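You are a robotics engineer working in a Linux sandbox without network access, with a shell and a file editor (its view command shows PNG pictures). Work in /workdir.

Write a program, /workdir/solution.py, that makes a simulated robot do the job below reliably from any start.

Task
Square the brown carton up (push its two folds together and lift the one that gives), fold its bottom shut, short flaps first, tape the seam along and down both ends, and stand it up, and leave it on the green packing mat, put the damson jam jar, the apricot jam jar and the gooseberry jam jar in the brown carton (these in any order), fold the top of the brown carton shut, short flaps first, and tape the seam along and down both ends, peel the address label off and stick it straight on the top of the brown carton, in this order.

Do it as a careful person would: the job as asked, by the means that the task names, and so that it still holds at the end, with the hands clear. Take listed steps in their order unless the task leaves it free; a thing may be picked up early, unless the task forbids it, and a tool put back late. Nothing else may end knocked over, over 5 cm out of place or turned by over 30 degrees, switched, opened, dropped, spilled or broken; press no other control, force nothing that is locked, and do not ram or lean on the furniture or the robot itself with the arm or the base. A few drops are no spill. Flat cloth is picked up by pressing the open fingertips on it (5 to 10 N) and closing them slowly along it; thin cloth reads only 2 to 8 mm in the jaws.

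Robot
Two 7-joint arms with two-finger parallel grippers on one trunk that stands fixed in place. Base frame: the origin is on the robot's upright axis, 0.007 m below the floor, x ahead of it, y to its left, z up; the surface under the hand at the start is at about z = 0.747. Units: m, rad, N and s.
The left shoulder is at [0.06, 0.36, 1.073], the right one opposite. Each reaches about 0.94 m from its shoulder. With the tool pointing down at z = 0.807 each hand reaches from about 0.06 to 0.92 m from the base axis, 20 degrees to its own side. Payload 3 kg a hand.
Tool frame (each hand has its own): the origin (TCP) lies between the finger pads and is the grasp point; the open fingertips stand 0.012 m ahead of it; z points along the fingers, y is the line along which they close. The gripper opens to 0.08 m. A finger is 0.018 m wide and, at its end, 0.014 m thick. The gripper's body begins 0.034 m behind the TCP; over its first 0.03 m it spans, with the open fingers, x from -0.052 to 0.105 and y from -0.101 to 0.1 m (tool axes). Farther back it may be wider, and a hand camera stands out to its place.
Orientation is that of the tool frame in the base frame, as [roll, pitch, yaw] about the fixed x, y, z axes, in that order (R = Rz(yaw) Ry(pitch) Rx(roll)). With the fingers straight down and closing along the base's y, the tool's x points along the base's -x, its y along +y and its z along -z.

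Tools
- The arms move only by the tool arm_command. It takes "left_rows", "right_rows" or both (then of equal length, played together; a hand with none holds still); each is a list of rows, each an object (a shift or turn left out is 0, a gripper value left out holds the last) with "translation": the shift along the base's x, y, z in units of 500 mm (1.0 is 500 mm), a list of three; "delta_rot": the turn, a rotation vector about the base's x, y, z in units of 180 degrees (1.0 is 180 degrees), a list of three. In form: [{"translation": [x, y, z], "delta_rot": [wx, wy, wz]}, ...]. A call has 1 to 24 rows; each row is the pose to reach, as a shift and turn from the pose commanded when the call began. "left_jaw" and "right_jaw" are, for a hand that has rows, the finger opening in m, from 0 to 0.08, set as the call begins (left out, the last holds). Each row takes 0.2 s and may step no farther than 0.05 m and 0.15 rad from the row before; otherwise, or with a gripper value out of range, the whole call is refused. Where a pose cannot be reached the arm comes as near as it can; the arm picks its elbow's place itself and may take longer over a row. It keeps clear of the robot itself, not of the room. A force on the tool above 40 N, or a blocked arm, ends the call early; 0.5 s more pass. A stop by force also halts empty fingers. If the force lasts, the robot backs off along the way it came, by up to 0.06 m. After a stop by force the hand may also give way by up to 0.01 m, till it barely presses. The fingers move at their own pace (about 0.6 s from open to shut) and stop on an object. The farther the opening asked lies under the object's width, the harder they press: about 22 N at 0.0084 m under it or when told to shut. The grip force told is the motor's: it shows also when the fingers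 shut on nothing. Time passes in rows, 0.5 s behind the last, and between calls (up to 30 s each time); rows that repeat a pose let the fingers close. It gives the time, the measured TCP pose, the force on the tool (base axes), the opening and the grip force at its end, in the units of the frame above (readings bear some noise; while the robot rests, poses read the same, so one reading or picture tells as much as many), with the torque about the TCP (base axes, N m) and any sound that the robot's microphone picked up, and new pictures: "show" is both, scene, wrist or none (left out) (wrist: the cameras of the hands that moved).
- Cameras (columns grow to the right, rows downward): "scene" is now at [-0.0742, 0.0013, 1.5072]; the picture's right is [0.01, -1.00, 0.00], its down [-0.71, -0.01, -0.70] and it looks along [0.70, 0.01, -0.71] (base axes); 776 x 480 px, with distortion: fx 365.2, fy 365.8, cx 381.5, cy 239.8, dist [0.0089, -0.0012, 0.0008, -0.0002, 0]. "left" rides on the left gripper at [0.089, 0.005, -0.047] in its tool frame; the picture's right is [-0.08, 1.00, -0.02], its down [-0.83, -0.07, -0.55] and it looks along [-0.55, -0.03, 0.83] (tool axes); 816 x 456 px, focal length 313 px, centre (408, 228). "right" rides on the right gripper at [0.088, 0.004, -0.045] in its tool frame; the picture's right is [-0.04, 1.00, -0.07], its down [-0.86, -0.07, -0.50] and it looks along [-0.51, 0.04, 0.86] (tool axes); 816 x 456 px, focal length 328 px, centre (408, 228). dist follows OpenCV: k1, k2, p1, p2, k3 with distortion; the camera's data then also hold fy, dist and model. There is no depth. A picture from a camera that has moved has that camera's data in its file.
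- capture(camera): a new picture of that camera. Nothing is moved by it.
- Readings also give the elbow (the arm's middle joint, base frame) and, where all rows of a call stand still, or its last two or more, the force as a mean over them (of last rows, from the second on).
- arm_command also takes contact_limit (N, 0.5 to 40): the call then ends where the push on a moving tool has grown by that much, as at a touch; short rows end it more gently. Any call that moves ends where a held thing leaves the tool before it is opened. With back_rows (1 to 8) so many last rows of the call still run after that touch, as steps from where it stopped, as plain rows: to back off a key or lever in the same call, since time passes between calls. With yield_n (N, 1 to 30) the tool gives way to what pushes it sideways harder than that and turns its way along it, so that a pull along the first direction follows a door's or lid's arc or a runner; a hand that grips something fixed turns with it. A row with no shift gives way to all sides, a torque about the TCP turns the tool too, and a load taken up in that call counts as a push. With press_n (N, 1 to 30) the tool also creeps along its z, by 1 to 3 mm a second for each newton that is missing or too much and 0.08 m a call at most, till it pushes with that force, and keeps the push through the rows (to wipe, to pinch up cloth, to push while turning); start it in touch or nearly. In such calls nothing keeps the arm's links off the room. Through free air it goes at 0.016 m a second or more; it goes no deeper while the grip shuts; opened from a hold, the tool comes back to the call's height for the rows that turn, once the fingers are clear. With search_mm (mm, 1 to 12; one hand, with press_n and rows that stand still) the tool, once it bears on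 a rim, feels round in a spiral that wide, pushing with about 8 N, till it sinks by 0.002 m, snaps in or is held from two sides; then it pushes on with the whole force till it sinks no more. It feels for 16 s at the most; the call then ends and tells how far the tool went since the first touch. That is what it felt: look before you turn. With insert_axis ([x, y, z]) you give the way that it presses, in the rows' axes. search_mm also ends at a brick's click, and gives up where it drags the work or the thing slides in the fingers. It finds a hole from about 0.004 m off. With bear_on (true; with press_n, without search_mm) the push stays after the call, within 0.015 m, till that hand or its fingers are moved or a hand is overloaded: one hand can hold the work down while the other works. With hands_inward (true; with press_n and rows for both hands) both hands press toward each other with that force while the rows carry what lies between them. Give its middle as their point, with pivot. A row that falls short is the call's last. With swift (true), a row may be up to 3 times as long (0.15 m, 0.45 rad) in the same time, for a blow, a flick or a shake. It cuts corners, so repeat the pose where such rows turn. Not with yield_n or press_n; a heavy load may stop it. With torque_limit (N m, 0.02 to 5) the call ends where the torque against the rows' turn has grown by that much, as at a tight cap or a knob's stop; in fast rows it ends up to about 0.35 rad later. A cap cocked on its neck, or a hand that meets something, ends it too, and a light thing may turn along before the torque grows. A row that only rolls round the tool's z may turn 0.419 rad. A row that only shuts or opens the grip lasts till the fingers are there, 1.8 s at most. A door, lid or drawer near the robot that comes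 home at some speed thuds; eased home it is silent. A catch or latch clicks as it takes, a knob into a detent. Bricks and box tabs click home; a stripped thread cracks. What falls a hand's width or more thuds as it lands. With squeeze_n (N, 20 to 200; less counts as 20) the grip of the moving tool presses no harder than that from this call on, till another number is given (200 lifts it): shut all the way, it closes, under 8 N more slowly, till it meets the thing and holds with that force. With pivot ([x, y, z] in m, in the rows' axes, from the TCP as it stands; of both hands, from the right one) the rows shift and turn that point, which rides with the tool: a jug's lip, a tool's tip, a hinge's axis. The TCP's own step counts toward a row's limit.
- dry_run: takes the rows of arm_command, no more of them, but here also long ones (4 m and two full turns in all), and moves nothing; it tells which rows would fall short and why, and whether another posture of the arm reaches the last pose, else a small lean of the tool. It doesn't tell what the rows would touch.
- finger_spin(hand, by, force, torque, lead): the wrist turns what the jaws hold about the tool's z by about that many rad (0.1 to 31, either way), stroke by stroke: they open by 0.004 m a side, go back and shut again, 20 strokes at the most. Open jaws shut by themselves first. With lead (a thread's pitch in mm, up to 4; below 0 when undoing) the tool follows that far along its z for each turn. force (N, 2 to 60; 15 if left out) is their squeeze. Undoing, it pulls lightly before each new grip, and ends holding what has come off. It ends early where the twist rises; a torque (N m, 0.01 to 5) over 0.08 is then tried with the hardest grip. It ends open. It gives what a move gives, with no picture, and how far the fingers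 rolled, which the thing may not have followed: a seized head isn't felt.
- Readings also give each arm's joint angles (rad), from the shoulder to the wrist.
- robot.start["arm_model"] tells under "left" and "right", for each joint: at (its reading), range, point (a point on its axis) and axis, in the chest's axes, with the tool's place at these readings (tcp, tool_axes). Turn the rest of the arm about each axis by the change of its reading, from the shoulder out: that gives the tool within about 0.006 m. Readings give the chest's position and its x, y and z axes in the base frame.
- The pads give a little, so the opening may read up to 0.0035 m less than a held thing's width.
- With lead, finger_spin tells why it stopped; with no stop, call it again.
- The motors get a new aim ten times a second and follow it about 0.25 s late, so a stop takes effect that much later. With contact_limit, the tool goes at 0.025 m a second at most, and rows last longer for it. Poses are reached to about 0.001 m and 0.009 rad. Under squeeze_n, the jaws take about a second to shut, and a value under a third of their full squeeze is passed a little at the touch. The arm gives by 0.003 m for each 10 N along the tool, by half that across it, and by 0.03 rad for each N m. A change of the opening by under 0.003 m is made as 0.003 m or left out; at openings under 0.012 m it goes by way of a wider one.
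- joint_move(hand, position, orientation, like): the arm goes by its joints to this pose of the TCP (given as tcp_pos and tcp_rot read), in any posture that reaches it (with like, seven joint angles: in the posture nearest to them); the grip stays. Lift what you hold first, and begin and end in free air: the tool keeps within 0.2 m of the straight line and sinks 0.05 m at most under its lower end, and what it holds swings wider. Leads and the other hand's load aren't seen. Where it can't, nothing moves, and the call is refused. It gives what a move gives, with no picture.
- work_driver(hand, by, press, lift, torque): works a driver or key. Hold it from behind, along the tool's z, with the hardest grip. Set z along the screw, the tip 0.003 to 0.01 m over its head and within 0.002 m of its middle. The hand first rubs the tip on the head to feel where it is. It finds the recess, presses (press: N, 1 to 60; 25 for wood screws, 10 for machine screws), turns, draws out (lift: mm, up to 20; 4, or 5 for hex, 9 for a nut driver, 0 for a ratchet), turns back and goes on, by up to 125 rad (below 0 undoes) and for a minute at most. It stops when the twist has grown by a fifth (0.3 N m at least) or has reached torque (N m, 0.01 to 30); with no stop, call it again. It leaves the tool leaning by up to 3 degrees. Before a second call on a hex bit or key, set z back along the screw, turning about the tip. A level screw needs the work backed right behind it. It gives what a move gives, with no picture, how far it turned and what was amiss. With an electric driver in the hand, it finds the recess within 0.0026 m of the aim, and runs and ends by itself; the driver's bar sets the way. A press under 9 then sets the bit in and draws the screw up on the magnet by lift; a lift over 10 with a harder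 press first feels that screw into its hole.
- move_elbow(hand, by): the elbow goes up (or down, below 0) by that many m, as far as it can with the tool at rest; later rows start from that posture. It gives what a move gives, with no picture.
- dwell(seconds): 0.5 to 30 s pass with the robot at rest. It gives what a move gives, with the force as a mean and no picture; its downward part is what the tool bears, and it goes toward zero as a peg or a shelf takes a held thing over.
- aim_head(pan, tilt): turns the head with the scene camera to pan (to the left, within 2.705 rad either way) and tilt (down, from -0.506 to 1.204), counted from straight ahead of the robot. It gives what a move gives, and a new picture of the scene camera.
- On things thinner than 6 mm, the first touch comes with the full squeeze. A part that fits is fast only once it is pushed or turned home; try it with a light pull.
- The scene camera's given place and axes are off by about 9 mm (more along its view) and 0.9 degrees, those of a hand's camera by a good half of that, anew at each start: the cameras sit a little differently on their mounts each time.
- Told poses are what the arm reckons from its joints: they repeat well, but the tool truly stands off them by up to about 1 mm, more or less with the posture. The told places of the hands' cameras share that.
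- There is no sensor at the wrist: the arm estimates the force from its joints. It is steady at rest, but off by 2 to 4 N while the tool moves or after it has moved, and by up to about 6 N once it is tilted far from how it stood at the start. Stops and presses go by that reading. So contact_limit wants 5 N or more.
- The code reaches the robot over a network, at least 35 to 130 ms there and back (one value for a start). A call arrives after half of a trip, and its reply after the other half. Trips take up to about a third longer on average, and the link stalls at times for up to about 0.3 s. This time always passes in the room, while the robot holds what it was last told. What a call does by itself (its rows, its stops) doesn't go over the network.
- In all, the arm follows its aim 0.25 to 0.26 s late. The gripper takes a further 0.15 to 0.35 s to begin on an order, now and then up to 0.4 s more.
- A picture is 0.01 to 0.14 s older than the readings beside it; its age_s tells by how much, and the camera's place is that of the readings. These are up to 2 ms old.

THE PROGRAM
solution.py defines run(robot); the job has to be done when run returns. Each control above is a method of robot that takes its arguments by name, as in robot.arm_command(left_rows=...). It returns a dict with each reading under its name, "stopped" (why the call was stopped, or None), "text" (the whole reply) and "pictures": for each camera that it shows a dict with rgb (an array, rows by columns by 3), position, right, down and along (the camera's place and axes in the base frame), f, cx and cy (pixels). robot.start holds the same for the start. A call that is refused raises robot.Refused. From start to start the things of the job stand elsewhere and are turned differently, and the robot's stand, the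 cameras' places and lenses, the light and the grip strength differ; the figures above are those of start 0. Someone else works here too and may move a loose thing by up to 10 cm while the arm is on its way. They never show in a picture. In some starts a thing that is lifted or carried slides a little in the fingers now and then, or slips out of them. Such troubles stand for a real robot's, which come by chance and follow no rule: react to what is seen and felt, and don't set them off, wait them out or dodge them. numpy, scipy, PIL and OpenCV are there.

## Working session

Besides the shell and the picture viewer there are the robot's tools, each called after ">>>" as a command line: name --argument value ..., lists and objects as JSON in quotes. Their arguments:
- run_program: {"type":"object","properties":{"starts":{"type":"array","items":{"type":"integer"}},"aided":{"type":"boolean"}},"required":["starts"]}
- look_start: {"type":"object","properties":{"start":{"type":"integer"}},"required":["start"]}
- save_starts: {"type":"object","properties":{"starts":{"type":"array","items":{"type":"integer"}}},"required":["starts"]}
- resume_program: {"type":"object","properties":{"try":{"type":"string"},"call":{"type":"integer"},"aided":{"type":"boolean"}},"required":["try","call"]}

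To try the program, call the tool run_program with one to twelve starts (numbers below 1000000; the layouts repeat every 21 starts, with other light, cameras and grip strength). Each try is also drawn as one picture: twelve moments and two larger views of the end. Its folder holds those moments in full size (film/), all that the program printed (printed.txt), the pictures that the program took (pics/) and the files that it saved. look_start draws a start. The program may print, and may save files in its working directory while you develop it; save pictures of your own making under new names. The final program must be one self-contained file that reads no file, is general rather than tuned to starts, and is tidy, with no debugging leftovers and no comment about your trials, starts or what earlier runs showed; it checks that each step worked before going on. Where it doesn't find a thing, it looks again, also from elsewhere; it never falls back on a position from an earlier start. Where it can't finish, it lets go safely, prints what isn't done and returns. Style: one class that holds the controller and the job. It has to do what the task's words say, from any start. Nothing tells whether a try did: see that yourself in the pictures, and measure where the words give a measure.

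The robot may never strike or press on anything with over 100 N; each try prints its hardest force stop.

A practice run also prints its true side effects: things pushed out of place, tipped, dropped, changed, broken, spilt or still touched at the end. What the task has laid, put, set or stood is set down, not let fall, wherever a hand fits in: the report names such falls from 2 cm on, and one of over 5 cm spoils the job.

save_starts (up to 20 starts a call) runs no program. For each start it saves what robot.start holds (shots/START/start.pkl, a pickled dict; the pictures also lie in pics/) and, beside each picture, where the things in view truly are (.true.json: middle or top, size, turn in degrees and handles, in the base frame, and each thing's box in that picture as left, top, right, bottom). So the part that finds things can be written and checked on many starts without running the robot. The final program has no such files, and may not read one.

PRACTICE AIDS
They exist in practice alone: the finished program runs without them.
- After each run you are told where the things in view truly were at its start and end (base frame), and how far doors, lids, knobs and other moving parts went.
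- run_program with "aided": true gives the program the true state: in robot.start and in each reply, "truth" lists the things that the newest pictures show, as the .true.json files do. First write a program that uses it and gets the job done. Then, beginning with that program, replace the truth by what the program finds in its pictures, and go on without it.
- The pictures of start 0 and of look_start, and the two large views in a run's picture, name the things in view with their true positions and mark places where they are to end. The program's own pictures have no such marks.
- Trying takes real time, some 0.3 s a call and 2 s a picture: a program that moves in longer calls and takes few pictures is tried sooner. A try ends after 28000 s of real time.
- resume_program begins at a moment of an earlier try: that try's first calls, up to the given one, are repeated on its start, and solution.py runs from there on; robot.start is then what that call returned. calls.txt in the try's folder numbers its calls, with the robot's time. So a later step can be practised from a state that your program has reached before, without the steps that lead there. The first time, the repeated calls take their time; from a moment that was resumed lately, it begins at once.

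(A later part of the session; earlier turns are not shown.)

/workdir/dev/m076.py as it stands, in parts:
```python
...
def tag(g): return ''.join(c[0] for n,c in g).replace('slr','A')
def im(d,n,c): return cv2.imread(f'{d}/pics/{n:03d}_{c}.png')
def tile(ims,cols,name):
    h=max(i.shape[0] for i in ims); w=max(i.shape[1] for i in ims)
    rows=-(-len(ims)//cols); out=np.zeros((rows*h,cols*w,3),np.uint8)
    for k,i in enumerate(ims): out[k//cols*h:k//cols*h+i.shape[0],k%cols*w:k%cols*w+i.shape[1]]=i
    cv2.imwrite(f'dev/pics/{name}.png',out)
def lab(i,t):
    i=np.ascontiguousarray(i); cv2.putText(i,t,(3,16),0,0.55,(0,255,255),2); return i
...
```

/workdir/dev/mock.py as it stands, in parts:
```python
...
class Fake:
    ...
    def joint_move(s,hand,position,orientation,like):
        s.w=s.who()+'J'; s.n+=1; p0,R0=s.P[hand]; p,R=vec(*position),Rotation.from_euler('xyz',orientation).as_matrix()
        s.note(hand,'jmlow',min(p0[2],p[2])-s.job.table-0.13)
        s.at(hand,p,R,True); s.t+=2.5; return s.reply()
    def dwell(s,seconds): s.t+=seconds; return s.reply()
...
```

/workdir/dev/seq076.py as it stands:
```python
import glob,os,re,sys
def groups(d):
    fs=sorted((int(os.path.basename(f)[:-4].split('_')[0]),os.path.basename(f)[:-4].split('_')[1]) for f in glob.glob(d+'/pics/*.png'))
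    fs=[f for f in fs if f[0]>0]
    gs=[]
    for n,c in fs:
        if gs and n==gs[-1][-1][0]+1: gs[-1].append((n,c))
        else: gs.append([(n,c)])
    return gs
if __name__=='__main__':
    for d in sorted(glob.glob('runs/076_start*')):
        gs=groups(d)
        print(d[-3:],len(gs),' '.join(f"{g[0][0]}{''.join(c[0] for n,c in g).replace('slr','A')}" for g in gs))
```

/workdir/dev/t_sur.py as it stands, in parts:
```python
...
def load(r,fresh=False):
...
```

View /workdir/dev/pics/v_bot.png

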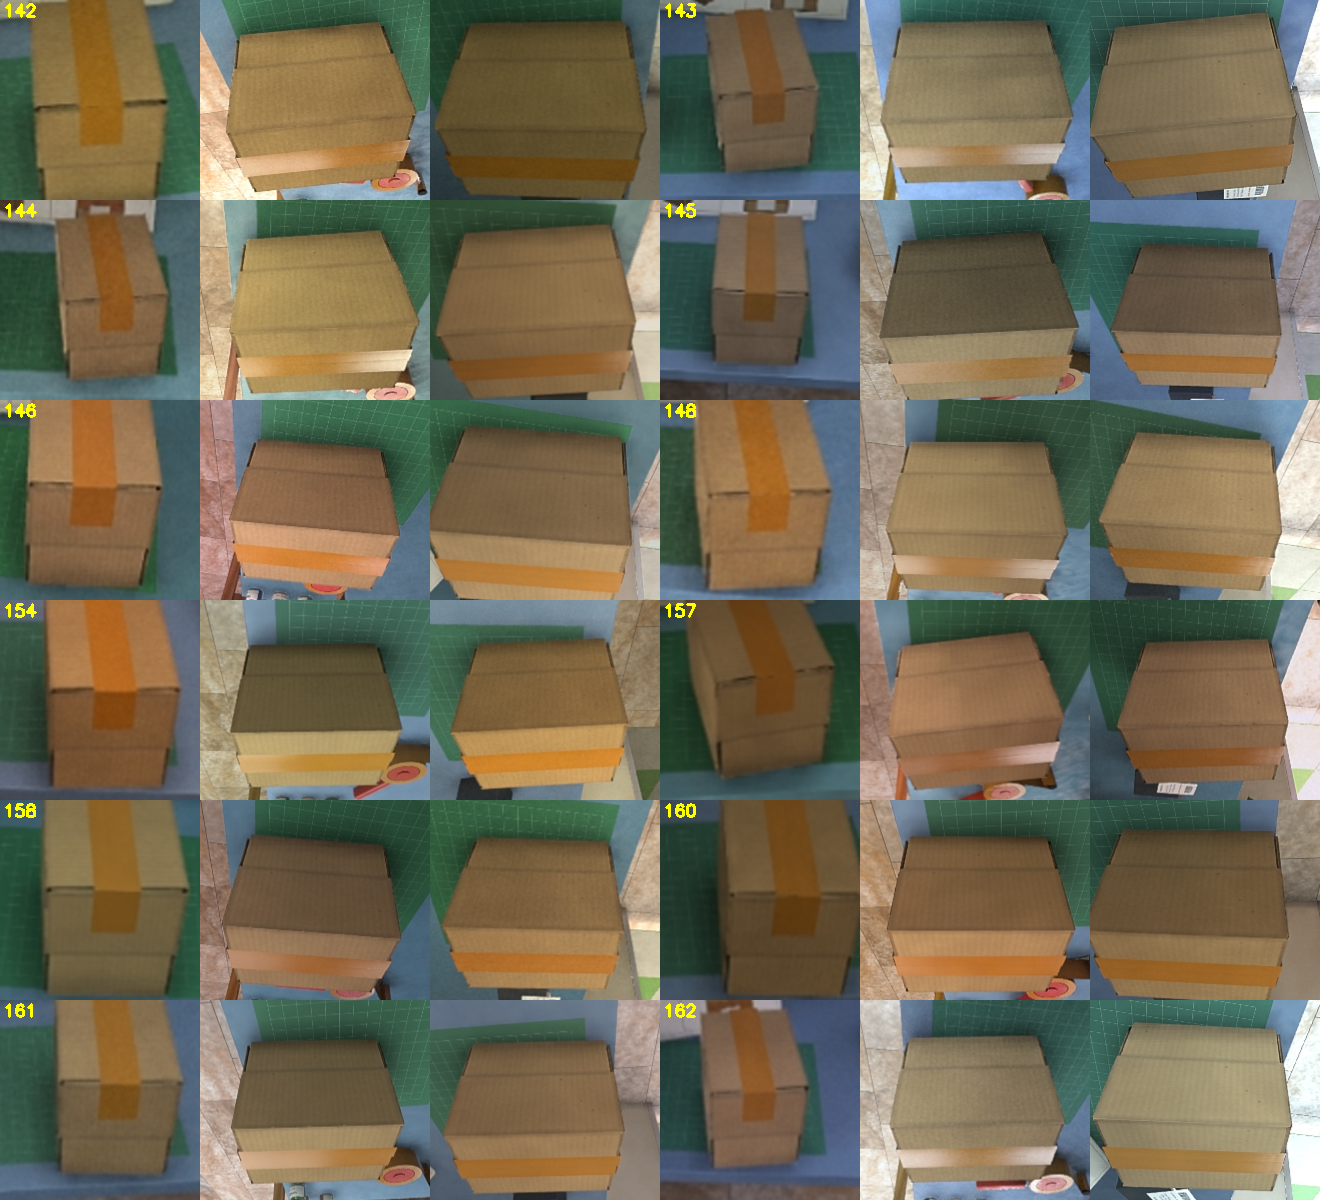

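View /workdir/dev/pics/v_jar.png

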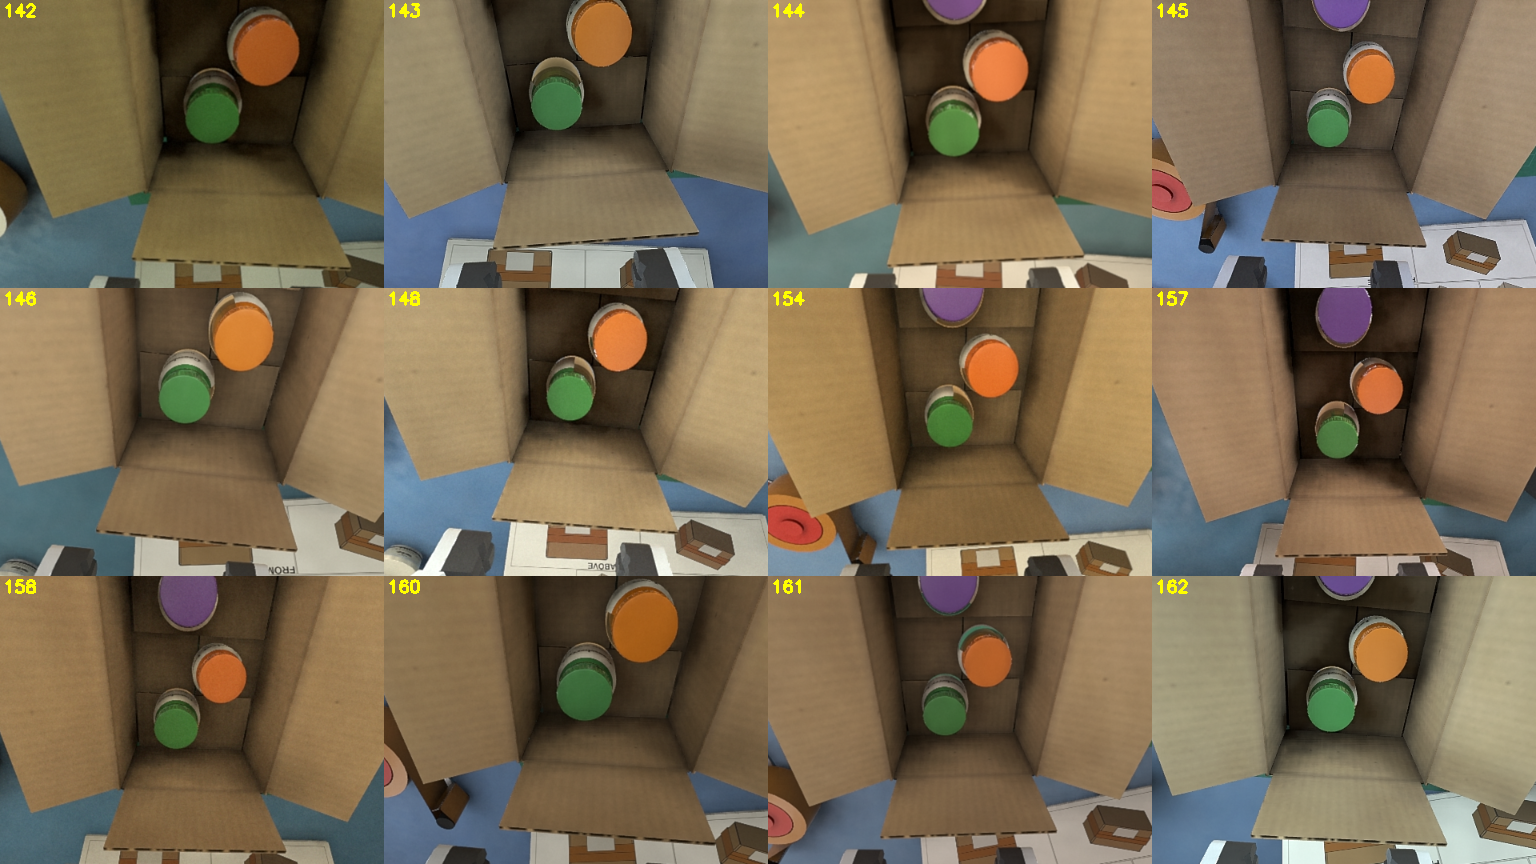

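View /workdir/dev/pics/v_end.png

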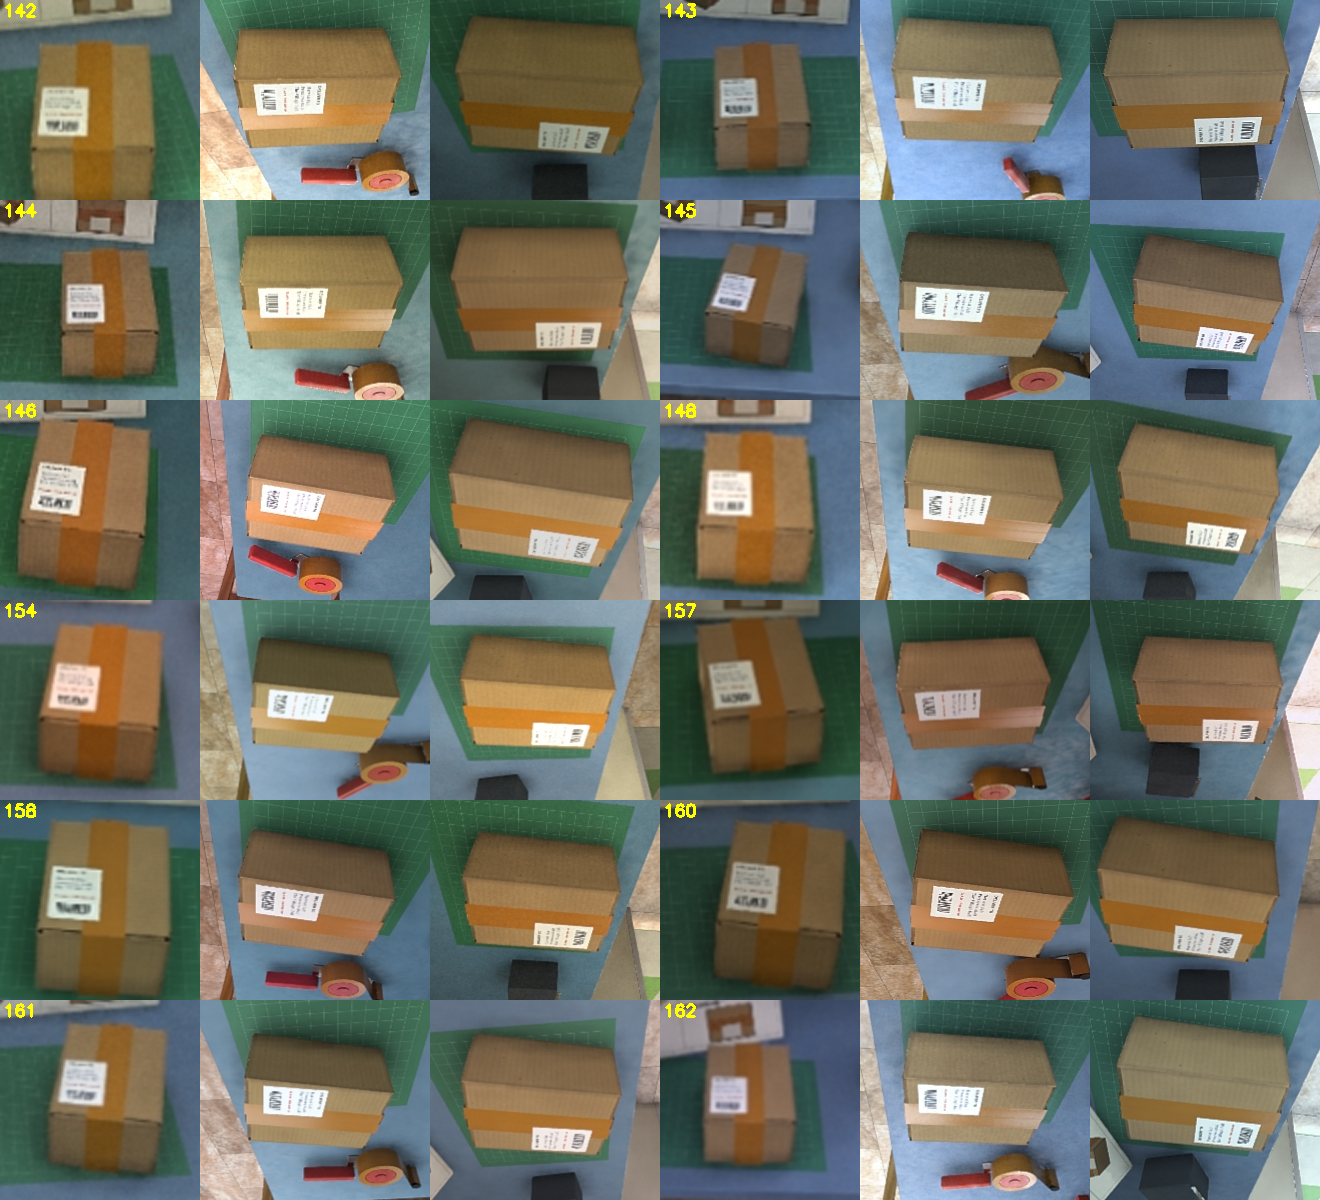

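```bash
cd /workdir; export OMP_NUM_THREADS=1; cat > dev/m076b.py <<'EOF'
exec(open('dev/m076.py').read().split('bot,jar,top,end=')[0])
ims=[]
for d in sorted(glob.glob('runs/076_start*')):
    gs=groups(d); t=[tag(g) for g in gs]
    r=[i for i,x in enumerate(t) if x=='r'][-2]
    ims.append(lab(cv2.resize(im(d,*gs[r][0])[0:300,200:620],None,fx=.55,fy=.55),d[-3:]))
tile(ims,6,'v_jar2')
def L(s,items): 
    d=f'runs/076_start{s}'
    return [lab(cv2.resize(im(d,n,c),(490,280)),f'{s} {n}{c}') for n,c in items]
tile(L(162,[(399,'right'),(410,'right'),(415,'scene'),(421,'right'),(427,'right'),(442,'right')])+L(145,[(26,'scene'),(42,'scene'),(41,'right')])+L(146,[(558,'left'),(552,'scene'),(568,'scene')]),3,'v_odd')
EOF
python3 dev/m076b.py; grep -n "" runs/076_start162/calls.txt | sed -n 372,400p | cut -d: -f2 | tr '\n' ';'; echo; sed -n 176,214p solution.py; sed -n 1128,1187p solution.py
```

```text
372 632.3 s arm_command;373 633.1 s arm_command;374 634.3 s arm_command;375 635.7 s arm_command;376 639.1 s arm_command;377 642.8 s arm_command;378 643.9 s dwell;379 644.0 s capture;380 645.1 s joint_move;381 648.8 s joint_move;382 650.5 s arm_command;383 651.6 s dwell;384 651.7 s capture;385 652.0 s capture;386 652.3 s capture;387 656.9 s joint_move;388 658.1 s arm_command;389 659.2 s dwell;390 659.3 s capture;391 659.6 s capture;392 661.1 s arm_command;393 662.5 s joint_move;394 663.9 s arm_command;395 665.0 s dwell;396 665.1 s capture;397 665.4 s capture;398 668.0 s arm_command;399 669.8 s arm_command;400 671.4 s arm_command;
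    @staticmethod
    def change(start, goal):
        return goal[0] - start[0], Rotation.from_matrix(goal[1] @ start[1].T).as_rotvec()

    def order(self, control, goals, arguments):
        """Runs one control and keeps track of the poses that the robot was last told."""
        try:
            self.reply = control(**arguments)
        except self.robot.Refused as refusal:
            raise InterruptedError(f'refused: {refusal}') from None
        self.aim.update(goals)
        if self.reply['stopped']:
            self.aim.update({hand: self.pose(hand) for hand in SIDE})
            raise InterruptedError(self.reply['stopped'])
        short = [hand for hand in goals if f'{hand} hand out of reach' in self.reply['text']]
        self.aim.update({hand: self.pose(hand) for hand in short})
        if any(np.linalg.norm(self.aim[hand][0] - goals[hand][0]) > 0.03 for hand in short):
            raise InterruptedError('out of reach')

    def move(self, hand, *poses, **options):
        self.glide({hand: poses}, **options)

    def move_both(self, pose_of, *stages, **options):
        self.glide({hand: [pose_of(hand, *stage) for stage in stages] for hand in SIDE}, **options)

    def shift(self, hand, *shifts, **options):
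        self.move(hand, *[moved(self.aim[hand], shift) for shift in shifts], **options)

    def grip(self, hand, jaw, squeeze=200):
        self.shift(hand, 0 * Z, jaw=jaw, squeeze_n=squeeze)
        return self.reply[hand + '_grip_width']

    def grasp(self, hand, least, most):
        if not least < self.grip(hand, 0) < most:
            raise InterruptedError('the fingers missed')

    def wait(self, seconds):
        self.reply = self.robot.dwell(seconds=seconds)

    def lay_tape(self, end):
        """Lays tape up the far end, along the seam and down the near end while the left hand holds the flaps down.

        Tells whether it was heard to take all the way down both ends.
        """
        ahead, left = self.ahead_and_left()
        top, slip, stuck = self.box['place'] + LID * Z, np.zeros(3), []

        def gun(along, height, pitch, aside=0.0):
            nose = ahead * np.cos(pitch * DEG) - Z * np.sin(pitch * DEG)
            return self.roller_pose(slip, top + along * ahead + height * Z - aside * left,
                                    np.column_stack([nose, np.cross(nose, left), -left]))

        def holder(along, aside, height, tilt=42, bearing=28):
            out = turn(Z, -bearing * DEG) @ -ahead
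            return tip(top + along * ahead + aside * left + height * Z, leaning(out, tilt), 0.0085)

        def roll(*stages, step=0.004):
            self.move('right', *[gun(*stage) for stage in stages], step=step, swivel=0.06)

        def press_on(side, depth, pitch):
            """Presses the roller on one end, bit by bit and at last with a tap, till tape is heard to run off."""
            roll((0.126 * side - 0.003, -depth, pitch - 2), (0.121 * side - 0.002, -depth, pitch), step=0.008)
            idle = self.force('right')
            for distance in np.arange(0.115, 0.102, -0.003):
                roll((distance * side, -depth, pitch))
                if self.heard('rip') or (self.force('right') - idle) @ ahead * side > 8:
                    break
            if not self.heard('rip'):
                roll(*[((distance + gap) * side, -depth, pitch) for gap in (0.01, 0.01, -0.005)], step=0.016)
            stuck.append(self.heard('rip'))
            roll((0.126 * side - 0.003, -depth, pitch - 2), step=0.008)

        self.move('right', gun(0.1, 0.1, 30, 0.22), step=0.025, swivel=0.1)
        slip = self.gauge_gun()
        if slip[2] > 0.15:
            raise InterruptedError('the gun has slid too far')
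        self.swing('left', holder(-0.072, 0, 0.11, 37))
        self.check_unmoved()
        self.move('left', holder(-0.072, 0, 0.045), jaw=0.07, step=0.01)
        self.move('left', holder(-0.072, 0, 0.006), holder(-0.072, 0, -0.0078), jaw=0.044, step=0.006, softly=True)
        self.move('right', gun(0.13, 0.03, 72), gun(0.127, -0.015, 81), step=0.02, swivel=0.08)
        for depth in LEG[::-1]:
            press_on(1, depth, 87)
        roll((0.12, 0.022, 78), (0.092, 0.024, 82), (0.092, 0.017, 82), step=0.008)
        self.touch('right', 0.018)
        slip[0] += self.aim['right'][0][2] - gun(0.092, 0.0065, 82)[0][2]
        roll((-0.009, 0.0063, 82))
        self.box['flaps'][end] = np.pi / 2
        self.move('left', holder(-0.08, 0, 0.04), holder(-0.06, 0.11, 0.05, 35, 70), holder(0.04, 0.075, 0.03, 35, 90),
                  jaw=0.08, step=0.02)
        self.move('left', *[holder(0.04, 0.062, height, 35, 90) for height in (0.006, -0.008)], step=0.008, softly=True)
        roll((-0.009, 0.0055, 82), (-0.097, 0.0067, 72))
        roll((-0.1, 0.022, 70), (-0.11, 0.022, 32), (-0.129, 0.016, 30), step=0.008)
        for depth in LEG:
            press_on(-1, depth, 32)
        roll((-0.145, -LEG[-1], 30), (-0.15, 0, 30, 0.1), (-0.1, 0.08, 30, 0.2), step=0.012)
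        self.shift('left', 0.03 * Z, 0.14 * Z + 0.06 * left - 0.04 * ahead)
        return all(stuck)
```

View /workdir/dev/pics/v_jar2.png

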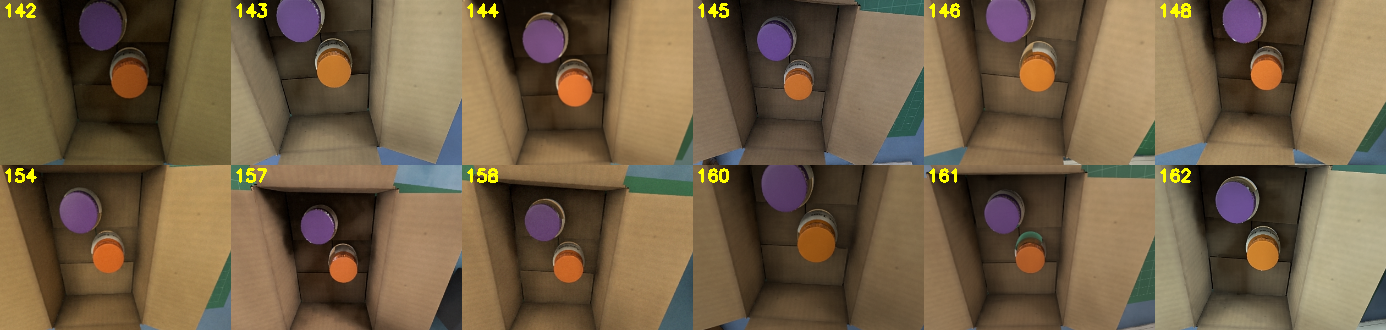

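View /workdir/dev/pics/v_odd.png

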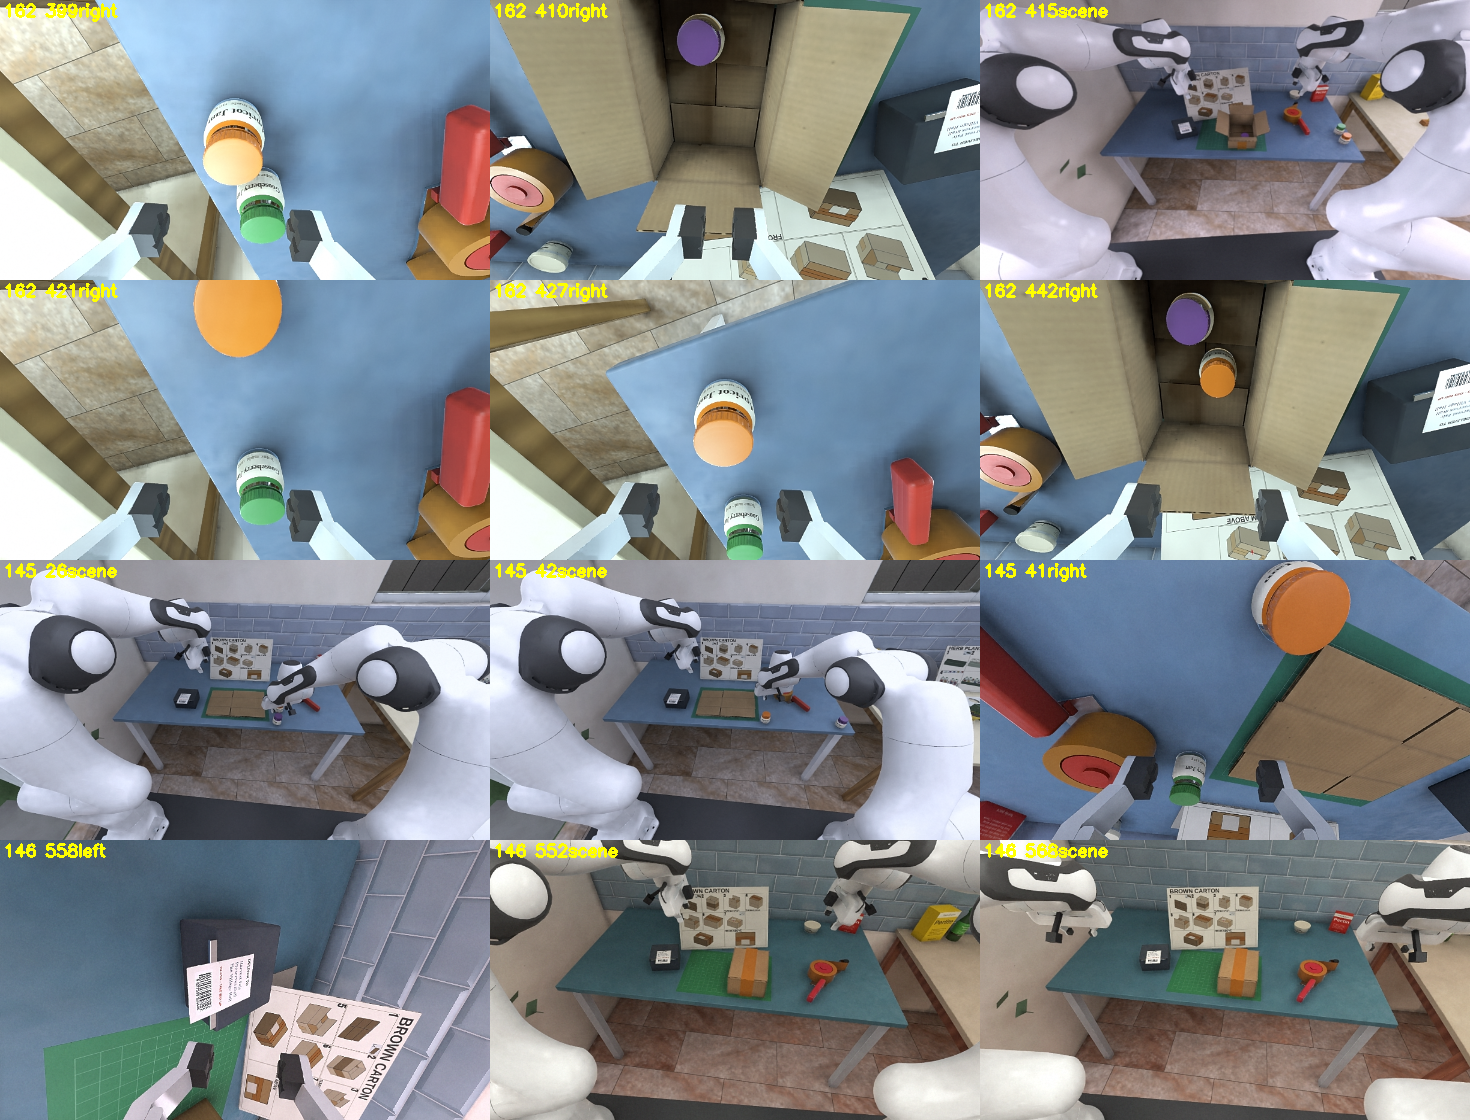

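```bash
cd /workdir; sed -n 1,128p solution.py; sed -n 254,273p solution.py; sed -n 364,380p runs/076_start162/calls.txt | tr '\n' ';'; for d in runs/076_start*; do echo $d $(tail -1 $d/calls.txt) $(cat $d/pics/$(ls $d/pics | grep right.json | tail -1) | cut -c1-45); done
```

```text
"""Erects a flat carton, packs three jam jars into it, tapes it shut and labels it."""
from contextlib import suppress
from functools import partial
from types import SimpleNamespace

import cv2
import numpy as np
from scipy.spatial.transform import Rotation

X, Y, Z = np.eye(3)
DEG = np.pi / 180
SIDE = {'left': 1, 'right': -1}
SHOULDER = np.array([0.06, -0.36, 1.073])  # the right one; the left arm is its mirror image
JOINT_LOW = np.array([-2.86, -1.728, -2.86, 0.105, -2.86, -0.576, -3.648])
JOINT_HIGH = np.array([2.86, 1.728, 2.86, 3.037, 2.86, 3.124, 2.077])

# Colours as (log red/green, log green/blue), and the RGB weights that set a colour off from its surroundings.
HUES = {'card': (0.21, 0.32), 'mat': (-0.47, 0.22), 'table': (-0.19, -0.14), 'white': (0.02, 0.04),
        'red': (0.8, 0.05), 'orange': (0.5, 0.6), 'purple': (0.28, -0.42), 'lime': (-0.45, 0.56)}
KINDS = list(HUES) + ['black', 'unseen']
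TINTS = {'card': (1, -0.6, -0.4), 'mat': (0, 1, -1), 'white': (0.2, 0.2, 0.6),
         'orange': (1, 0, -1), 'purple': (0.6, -1, 0.4), 'lime': (0, 1, -1)}
LIDS = {'purple': 'damson', 'orange': 'apricot', 'lime': 'gooseberry'}

# The carton's inner measures, and how far its flaps' creases lie from its middle.
LENGTH, WIDTH, BOARD, FLAP = 0.2, 0.14, 0.0036, 0.0717
LONG_RIM, SHORT_RIM, LID = 0.048, 0.0443, 0.05
END, FLANK = (LENGTH + BOARD) / 2, (WIDTH + BOARD) / 2
BOTTOM, TOP, LONG, SHORT = 0, 1, slice(0, 4, 2), slice(1, 4, 2)
# For each stance: the carton's axes (lengthwise, across, toward its top) and the height of its 'place'.
STANCES = {'lying': (np.array([Y, Z, X]).T, 0), 'inverted': (np.array([X, -Y, -Z]).T, 0.119),
           'on end': (np.array([-Z, -Y, -X]).T, 0.1036), 'on its side': (np.array([-Y, Z, -X]).T, 0.0736),
           'upright': (np.eye(3), LID)}

MAT, LABEL = (0.3, 0.38, 0), (0.088, 0.059, 0)
TABLE = (-0.22, 0.4), (-0.68, 0.68)  # how far it reaches from the mat's middle
JAR, JAR_GRIP, FEEDER = 0.063, 0.057, 0.075  # heights
LEG = 0.013, 0.03, 0.046  # how far down the carton's ends the tape is pressed on
# The tape gun's axes: from its handle to its roller, to the roll's side, off its side plate; origin under the roll.
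ROLLER, HANDLE = np.array([0.1064, -0.061, 0.029]), np.array([-0.0706, -0.027, 0.029])


def but(*kinds):
    return [kind for kind in KINDS if kind not in (*kinds, 'unseen')]


def vec(*values):
    return np.array(values, float)


def unit(v):
    return v / np.linalg.norm(v)


def turn(axis, angle):
    return Rotation.from_rotvec(unit(axis) * angle).as_matrix()


def heading(angle):
    return vec(np.cos(angle), np.sin(angle), 0)


def wrap(angle, period=2 * np.pi):
    return (angle + period / 2) % period - period / 2


def grid(xs, ys, zs):
    return np.array([(x, y, z) for x in xs for y in ys for z in zs], float)


def patch(length, width, count=5):
    return grid(*[np.linspace(-0.5, 0.5, count) * size for size in (length, width)], [0])


def border(length, width):
    points = patch(1, 1, 7)
    return points[abs(points).max(1) > 0.49] * (length, width, 0)


def ring(radius, heights, count=20):
    return np.array([radius * heading(2 * np.pi * i / count) + z * Z for i in range(count) for z in heights])


def posed(thing, points):
    """Points of a thing's own frame in the base frame."""
    return thing['place'] + np.asarray(points) @ turn(Z, thing['yaw']).T


def clearance(points, thing, *areas):
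    """How far points lie outside rectangles (x range, y range) of a thing's frame, seen from above."""
    local = ((points - thing['place']) @ turn(Z, thing['yaw']))[:, None, :2]
    outside = np.maximum(np.array(areas)[..., 0] - local, local - np.array(areas)[..., 1])
    return (np.linalg.norm(np.maximum(outside, 0), axis=2) + np.minimum(outside.max(2), 0)).min(1)


def pick(image, pixels):
    where = np.float32(pixels).reshape(len(pixels), -1, 2)
    values = cv2.remap(image, where, None, cv2.INTER_LINEAR, borderValue=(np.nan,) * 3)
    return values.reshape(pixels.shape[:-1] + image.shape[2:])


def frame(fingers, camera):
    """Tool axes from the way that the fingers point and the side on which the camera sits."""
    across = unit(np.cross(fingers, camera))
    return np.column_stack([np.cross(across, unit(fingers)), across, unit(fingers)])


def leaning(out, tilt, camera=None):
    """Tool axes with the fingers down and the wrist leaning toward out by tilt degrees."""
    return frame(-Z * np.cos(tilt * DEG) - out * np.sin(tilt * DEG), out if camera is None else camera)


def tip(point, axes, x=0.0, y=0.0):
    """The tool pose that puts a point of the fingertips' plane on the given point."""
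    return point - axes @ vec(x, y, 0.012), axes


def moved(pose, shift):
    return pose[0] + shift, pose[1]


class Packer:
    """The robot's controller and the packing job.

    A move that does not go as planned raises InterruptedError, and its step is tried again.
    A step that cannot be done raises RuntimeError.
    """

    def swing(self, hand, pose):
        """Goes through free air to a pose by the joints, and so into a good posture."""
        like = self.posture(hand, *pose)
        arguments = dict(hand=hand, position=pose[0].tolist(), like=like,
                         orientation=Rotation.from_matrix(pose[1]).as_euler('xyz').tolist())
        for _ in range(3 if like else 0):
            try:
                return self.order(self.robot.joint_move, {hand: pose}, arguments)
            except InterruptedError as trouble:
                if not str(trouble).startswith('refused'):
                    raise
        return self.move(hand, pose)

    def stand_by(self, *hands, aside=0.0):
        """Brings the hands high up beside the carton, from where their cameras see all of it."""
        middle = np.clip(self.panels(self.box).mean((0, 1)), (0.62, -0.25, 0), (0.72, 0.1, 0))
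        for hand in hands or SIDE:
            out = SIDE[hand] * Y
            self.swing(hand, (middle + 0.24 * out + vec(-0.02 - aside, 0, self.table + 0.34 + aside), leaning(out, 15)))

364 618.7 s capture;365 623.4 s joint_move;366 624.6 s arm_command;367 625.8 s dwell;368 625.9 s capture;369 626.2 s capture;370 628.9 s arm_command;371 630.6 s arm_command;372 632.3 s arm_command;373 633.1 s arm_command;374 634.3 s arm_command;375 635.7 s arm_command;376 639.1 s arm_command;377 642.8 s arm_command;378 643.9 s dwell;379 644.0 s capture;380 645.1 s joint_move;runs/076_start142 574 993.8 s capture {"position": [0.6709, -0.4039, 1.0985], "righ
runs/076_start143 598 983.4 s capture {"position": [0.6668, -0.4376, 1.0903], "righ
runs/076_start144 592 1002.4 s capture {"position": [0.6869, -0.4136, 1.094], "right
runs/076_start145 596 1019.4 s capture {"position": [0.6895, -0.3317, 1.1053], "righ
runs/076_start146 593 994.4 s capture {"position": [0.6682, -0.3876, 1.1109], "righ
runs/076_start148 568 964.9 s capture {"position": [0.7006, -0.4416, 1.1098], "righ
runs/076_start154 592 993.9 s capture {"position": [0.7049, -0.4036, 1.1081], "righ
runs/076_start157 579 1011.6 s capture {"position": [0.6801, -0.5201, 1.1031], "righ
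runs/076_start158 595 978.3 s capture {"position": [0.6781, -0.4185, 1.1023], "righ
runs/076_start160 594 989.9 s capture {"position": [0.7, -0.4315, 1.1014], "right":
runs/076_start161 614 1017.0 s capture {"position": [0.6974, -0.407, 1.1095], "right
runs/076_start162 598 1024.0 s capture {"position": [0.6962, -0.4442, 1.1007], "righ
```

```bash
cd /workdir; cat > dev/look_far.py <<'EOF'
import numpy as np, cv2
from scipy.spatial.transform import Rotation
def run(robot):
    s=robot.start
    print('stopped:',s['stopped'],'| width',s['right_grip_width'],'| tcp',s['right_tcp_pos'])
    if s['stopped']:
        print([l for l in s['text'].split('\n') if 'sound' in l.lower() or 'hear' in l.lower() or 'thud' in l.lower()])
        robot.capture(camera='right'); return
    p=np.array(s['right_tcp_pos']); yc=p[1]+0.24; table=p[2]-0.34
    for x,dy,dz,b in ((p[0]+0.06,0.26,0.27,-60),(p[0]+0.17,0.23,0.21,-45),(p[0]+0.21,0.21,0.19,-40)):
        R=Rotation.from_euler('z',b,degrees=True).as_matrix()@np.diag([1.,-1,-1])
        for back in (0,0.02,0.04,0.06):
            try:
                robot.joint_move(hand='right',position=[x-back,yc-dy,table+dz],orientation=Rotation.from_matrix(R).as_euler('xyz').tolist(),like=list(s['right_joint angles']))
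                break
            except robot.Refused as e:
                print('refused',str(e)[:80])
        if dz<0.25:
            robot.dwell(seconds=0.5); robot.capture(camera='right')
EOF
cp dev/look_far.py solution.py; python3 -c "
import pickle,glob
s=pickle.load(open(glob.glob('shots/*/start.pkl')[0],'rb')); print(list(s))"
```

```text
['stopped', 'text', 't', 'left_tcp_pos', 'left_tcp_rot', 'left_wrist_force', 'left_moment', 'left_grip_width', 'left_gripper_force', 'left_joint angles', 'left_elbow', 'right_tcp_pos', 'right_tcp_rot', 'right_wrist_force', 'right_moment', 'right_grip_width', 'right_gripper_force', 'right_joint angles', 'right_elbow', 'chest position', 'chest axes', 'head pan, tilt', 'pictures', 'arm_model']
```

>>> resume_program --try "076_start142" --call 574

```text
start 142: the program ran to its end; ended at 1001 s after 9 calls; force stops 0; side effects: none; picture: runs/077_start142/film.png
truly, at the start (base frame, m): brown carton middle [0.706, 0.049, 0.737], turned -84.0 degrees; green packing mat top [0.724, -0.02, 0.735], turned -84.0 degrees; damson jam jar middle [0.626, -0.257, 0.766], turned -78.0 degrees; brown carton inside top [0.665, 0.045, 0.809], turned -84.0 degrees; apricot jam jar middle [0.699, -0.244, 0.766], turned -124.0 degrees; gooseberry jam jar middle [0.601, -0.333, 0.766], turned -88.0 degrees; address label middle [0.625, 0.267, 0.81], turned -84.0 degrees; label feeder middle [0.664, 0.271, 0.773], turned -84.0 degrees; brown carton left bottom flap middle [0.624, 0.071, 0.743], turned to 0.0 degrees (shut 90.0, open 0.0); brown carton right bottom flap middle [0.645, -0.128, 0.739], turned to -0.0 degrees (shut 90.0, open 0.0); brown carton back bottom flap middle [0.638, -0.099, 0.746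], turned to 0.0 degrees (shut 90.0, open 0.0); brown carton front bottom flap middle [0.623, 0.04, 0.737], turned to 0.0 degrees (shut 90.0, open 0.0); brown carton left wall middle [0.703, 0.079, 0.743], turned to 2.0 degrees (shut 90.0, open 0.0); brown carton back wall middle [0.721, -0.09, 0.746], turned to 178.0 degrees (shut 90.0, open 0.0); brown carton left top flap middle [0.783, 0.087, 0.743], turned to 0.0 degrees (shut 90.0, open 0.0); brown carton front top flap middle [0.79, 0.058, 0.737], turned to 0.0 degrees (shut 90.0, open 0.0)
truly, at the end (base frame, m): brown carton middle [0.7, 0.01, 0.785], turned -4.0 degrees; green packing mat top [0.724, -0.02, 0.735], turned -84.0 degrees; brown carton inside top [0.695, -0.061, 0.743], turned -4.0 degrees; apricot jam jar middle [0.697, -0.044, 0.769], turned -103.0 degrees; address label middle [0.661, -0.023, 0.835], turned -94.0 degrees; red tape gun middle [0.814, -0.38, 0.764], turned -14.0 degrees; brown carton right top flap middle [0.761, -0.066, 0.829], turned to 89.9 degrees (shut 90.0, open 0.0); brown carton back top flap middle [0.693, -0.098, 0.833], turned to 90.2 degrees (shut 90.0, open 0.0); brown carton back wall middle [0.691, -0.133, 0.785], turned to 90.3 degrees (shut 90.0, open 0.0); brown carton right wall middle [0.797, -0.068, 0.785], turned to 89.7 degrees (shut 90.0, open 0.0); brown carton back bottom flap middle [0.693, -0.098, 0.737], turned to 90.0 degrees (shut 90.0, open 0.0); brown carton front top flap middle [0.697, -0.025, 0.833], turned to 90.2 degrees (shut 90.0, open 0.0); label feeder middle [0.664, 0.271, 0.773], turned -84.0 degrees; brown carton left top flap middle [0.629, -0.057, 0.829], turned to 89.9 degrees (shut 90.0, open 0.0); brown carton front bottom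 flap middle [0.697, -0.025, 0.737], turned to 90.0 degrees (shut 90.0, open 0.0); brown carton left bottom flap middle [0.629, -0.057, 0.741], turned to 89.7 degrees (shut 90.0, open 0.0)
truly, parts that move: brown carton left bottom flap turns from 90 (shut) to 0 (open) degrees: 0 at the start, 0 to 152.3 on the way, 89.7 at the end; brown carton right bottom flap turns from 90 (shut) to 0 (open) degrees: -0 at the start, -0 to 151.2 on the way, 89.7 at the end; brown carton back bottom flap turns from 90 (shut) to 0 (open) degrees: 0 at the start, -0.2 to 90.4 on the way, 90 at the end; brown carton front bottom flap turns from 90 (shut) to 0 (open) degrees: 0 at the start, 0 to 90.5 on the way, 90 at the end; brown carton left wall turns from 90 (shut) to 0 (open) degrees: 2 at the start, 2 to 135 on the way, 89.7 at the end; brown carton back wall turns from 90 (shut) to 0 (open) degrees: 178 at the start, 45 to 178 on the way, 90.3 at the end; brown carton left top flap turns from 90 (shut) to 0 (open) degrees: 0 at the start, -106.2 to 90 on the way, 89.9 at the end; brown carton front top flap turns from 90 (shut) to 0 (open) degrees: 0 at the start, -104 to 90.3 on the way, 90.2 at the end
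stopped: None | width 0.0798 | tcp [0.6755, -0.3009, 1.0751]
refused it found no way there; nothing moved
refused it found no way there; nothing moved
```

```bash
cd /workdir; ls runs/077_start142/pics | grep png | tail -4; python3 -c "
import cv2,glob,numpy as np
f=sorted(glob.glob('runs/077_start142/pics/*right.png'))[-2:]
cv2.imwrite('dev/pics/v_far.png',np.hstack([cv2.imread(x) for x in f]))"
```

```text
628_right.png
632_right.png
637_right.png
```

View /workdir/dev/pics/v_far.png

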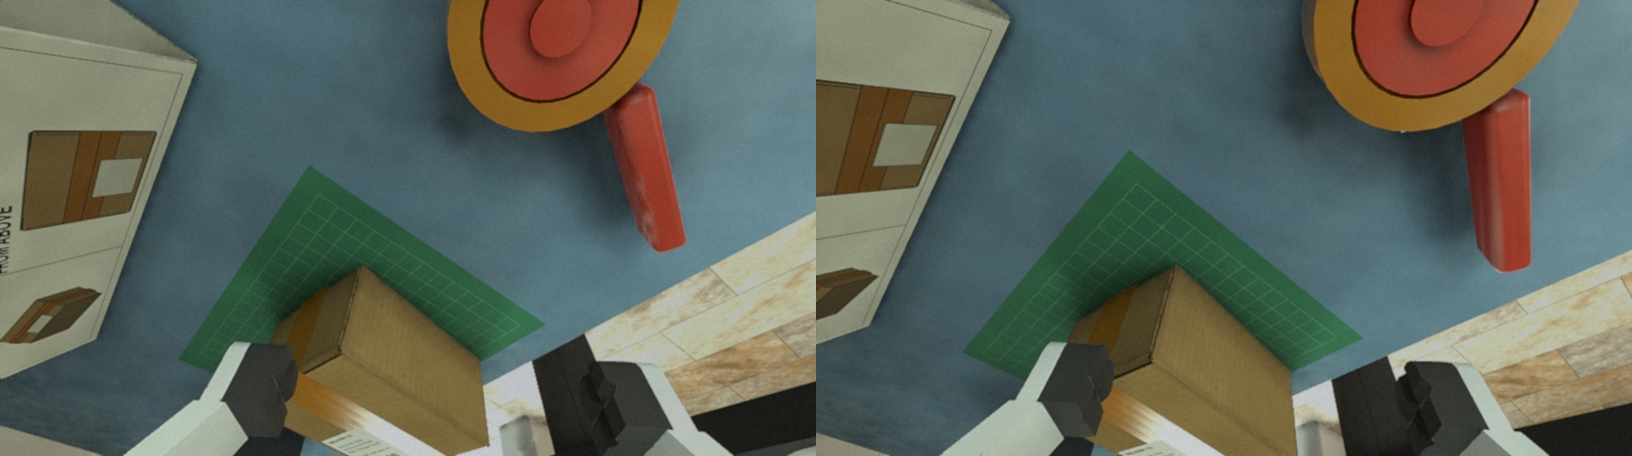

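```bash
cd /workdir; sed -i 's/(p\[0\]+0.17,0.23,0.21,-45),(p\[0\]+0.21,0.21,0.19,-40)/(p[0]+0.17,0.21,0.21,-65),(p[0]+0.21,0.18,0.19,-55)/' dev/look_far.py; grep -n "for x" dev/look_far.py; cp dev/look_far.py solution.py
```

```text
10:    for x,dy,dz,b in ((p[0]+0.06,0.26,0.27,-60),(p[0]+0.17,0.21,0.21,-65),(p[0]+0.21,0.18,0.19,-55)):
```

>>> resume_program --try "076_start162" --call 372

```text
start 162: the program ran to its end; ended at 632 s after 1 calls; force stops 0; side effects: the hand isn't clear of jam apricot; picture: runs/078_start162/film.png
truly, at the start (base frame, m): brown carton middle [0.697, 0.016, 0.741], turned -86.0 degrees; green packing mat top [0.759, -0.055, 0.739], turned -95.0 degrees; damson jam jar middle [0.642, -0.276, 0.77], turned 61.0 degrees; brown carton inside top [0.655, 0.013, 0.812], turned -86.0 degrees; apricot jam jar middle [0.607, -0.381, 0.77], turned -123.0 degrees; gooseberry jam jar middle [0.792, -0.273, 0.77], turned -96.0 degrees; address label middle [0.736, 0.204, 0.814], turned -72.0 degrees; brown carton left bottom flap middle [0.615, 0.041, 0.747], turned to 0.0 degrees (shut 90.0, open 0.0); brown carton front bottom flap middle [0.613, 0.011, 0.741], turned to 0.0 degrees (shut 90.0, open 0.0); brown carton left wall middle [0.695, 0.046, 0.747], turned to 2.0 degrees (shut 90.0, open 0.0); label feeder middle [0.774, 0.216, 0.776], turned -72.0 degrees; brown carton left top flap middle [0.775, 0.052, 0.747], turned to 0.0 degrees (shut 90.0, open 0.0); brown carton right bottom flap middle [0.628, -0.159, 0.743], turned to -0.0 degrees (shut 90.0, open 0.0); brown carton back bottom flap middle [0.623, -0.129, 0.749], turned to 0.0 degrees (shut 90.0, open 0.0); brown carton front top flap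 middle [0.781, 0.022, 0.741], turned to 0.0 degrees (shut 90.0, open 0.0); brown carton back wall middle [0.706, -0.123, 0.749], turned to 178.0 degrees (shut 90.0, open 0.0)
truly, at the end (base frame, m): brown carton middle [0.727, -0.034, 0.789], turned -4.0 degrees; green packing mat top [0.759, -0.055, 0.739], turned -95.0 degrees; damson jam jar middle [0.661, -0.117, 0.777], turned 88.0 degrees; brown carton inside top [0.722, -0.106, 0.747], turned -4.0 degrees; apricot jam jar middle [0.642, -0.662, 0.77], turned -125.0 degrees; gooseberry jam jar middle [0.723, -0.669, 0.77], turned -96.0 degrees; address label middle [0.736, 0.204, 0.814], turned -72.0 degrees; brown carton front top flap middle [0.728, -0.003, 0.855], turned to -59.2 degrees (shut 90.0, open 0.0); red tape gun middle [0.849, -0.451, 0.768], turned 4.0 degrees; label feeder middle [0.774, 0.216, 0.776], turned -72.0 degrees; brown carton left top flap middle [0.589, -0.097, 0.85], turned to -61.2 degrees (shut 90.0, open 0.0); brown carton right top flap middle [0.823, -0.112, 0.869], turned to 1.0 degrees (shut 90.0, open 0.0); brown carton left wall middle [0.62, -0.099, 0.789], turned to 90.1 degrees (shut 90.0, open 0.0); brown carton front bottom flap middle [0.724, -0.07, 0.741], turned to 90.3 degrees (shut 90.0, open 0.0); brown carton right wall middle [0.823, -0.112, 0.789], turned to 90.1 degrees (shut 90.0, open 0.0); brown carton back top flap middle [0.715, -0.208, 0.854], turned to -60.8 degrees (shut 90.0, open 0.0)
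truly, parts that move: brown carton left bottom flap turns from 90 (shut) to 0 (open) degrees: 0 at the start, 0 to 152.5 on the way, 90 at the end; brown carton front bottom flap turns from 90 (shut) to 0 (open) degrees: 0 at the start, 0 to 90.5 on the way, 90.3 at the end; brown carton left wall turns from 90 (shut) to 0 (open) degrees: 2 at the start, 2 to 135 on the way, 90.1 at the end; brown carton left top flap turns from 90 (shut) to 0 (open) degrees: 0 at the start, -105.8 to 0 on the way, -61.2 at the end; brown carton right bottom flap turns from 90 (shut) to 0 (open) degrees: -0 at the start, -0 to 150.7 on the way, 90 at the end; brown carton back bottom flap turns from 90 (shut) to 0 (open) degrees: 0 at the start, -0.5 to 90.5 on the way, 90.3 at the end; brown carton front top flap turns from 90 (shut) to 0 (open) degrees: 0 at the start, -102.9 to 14.6 on the way, -59.2 at the end; brown carton back wall turns from 90 (shut) to 0 (open) degrees: 178 at the start, 45 to 178 on the way, 89.9 at the end
stopped: stopped in row 5 (right hand): the held thing left the tool; the commanded pose is now the measured one | width 0.0 | tcp [0.6394, -0.661, 0.8254]
[]
```

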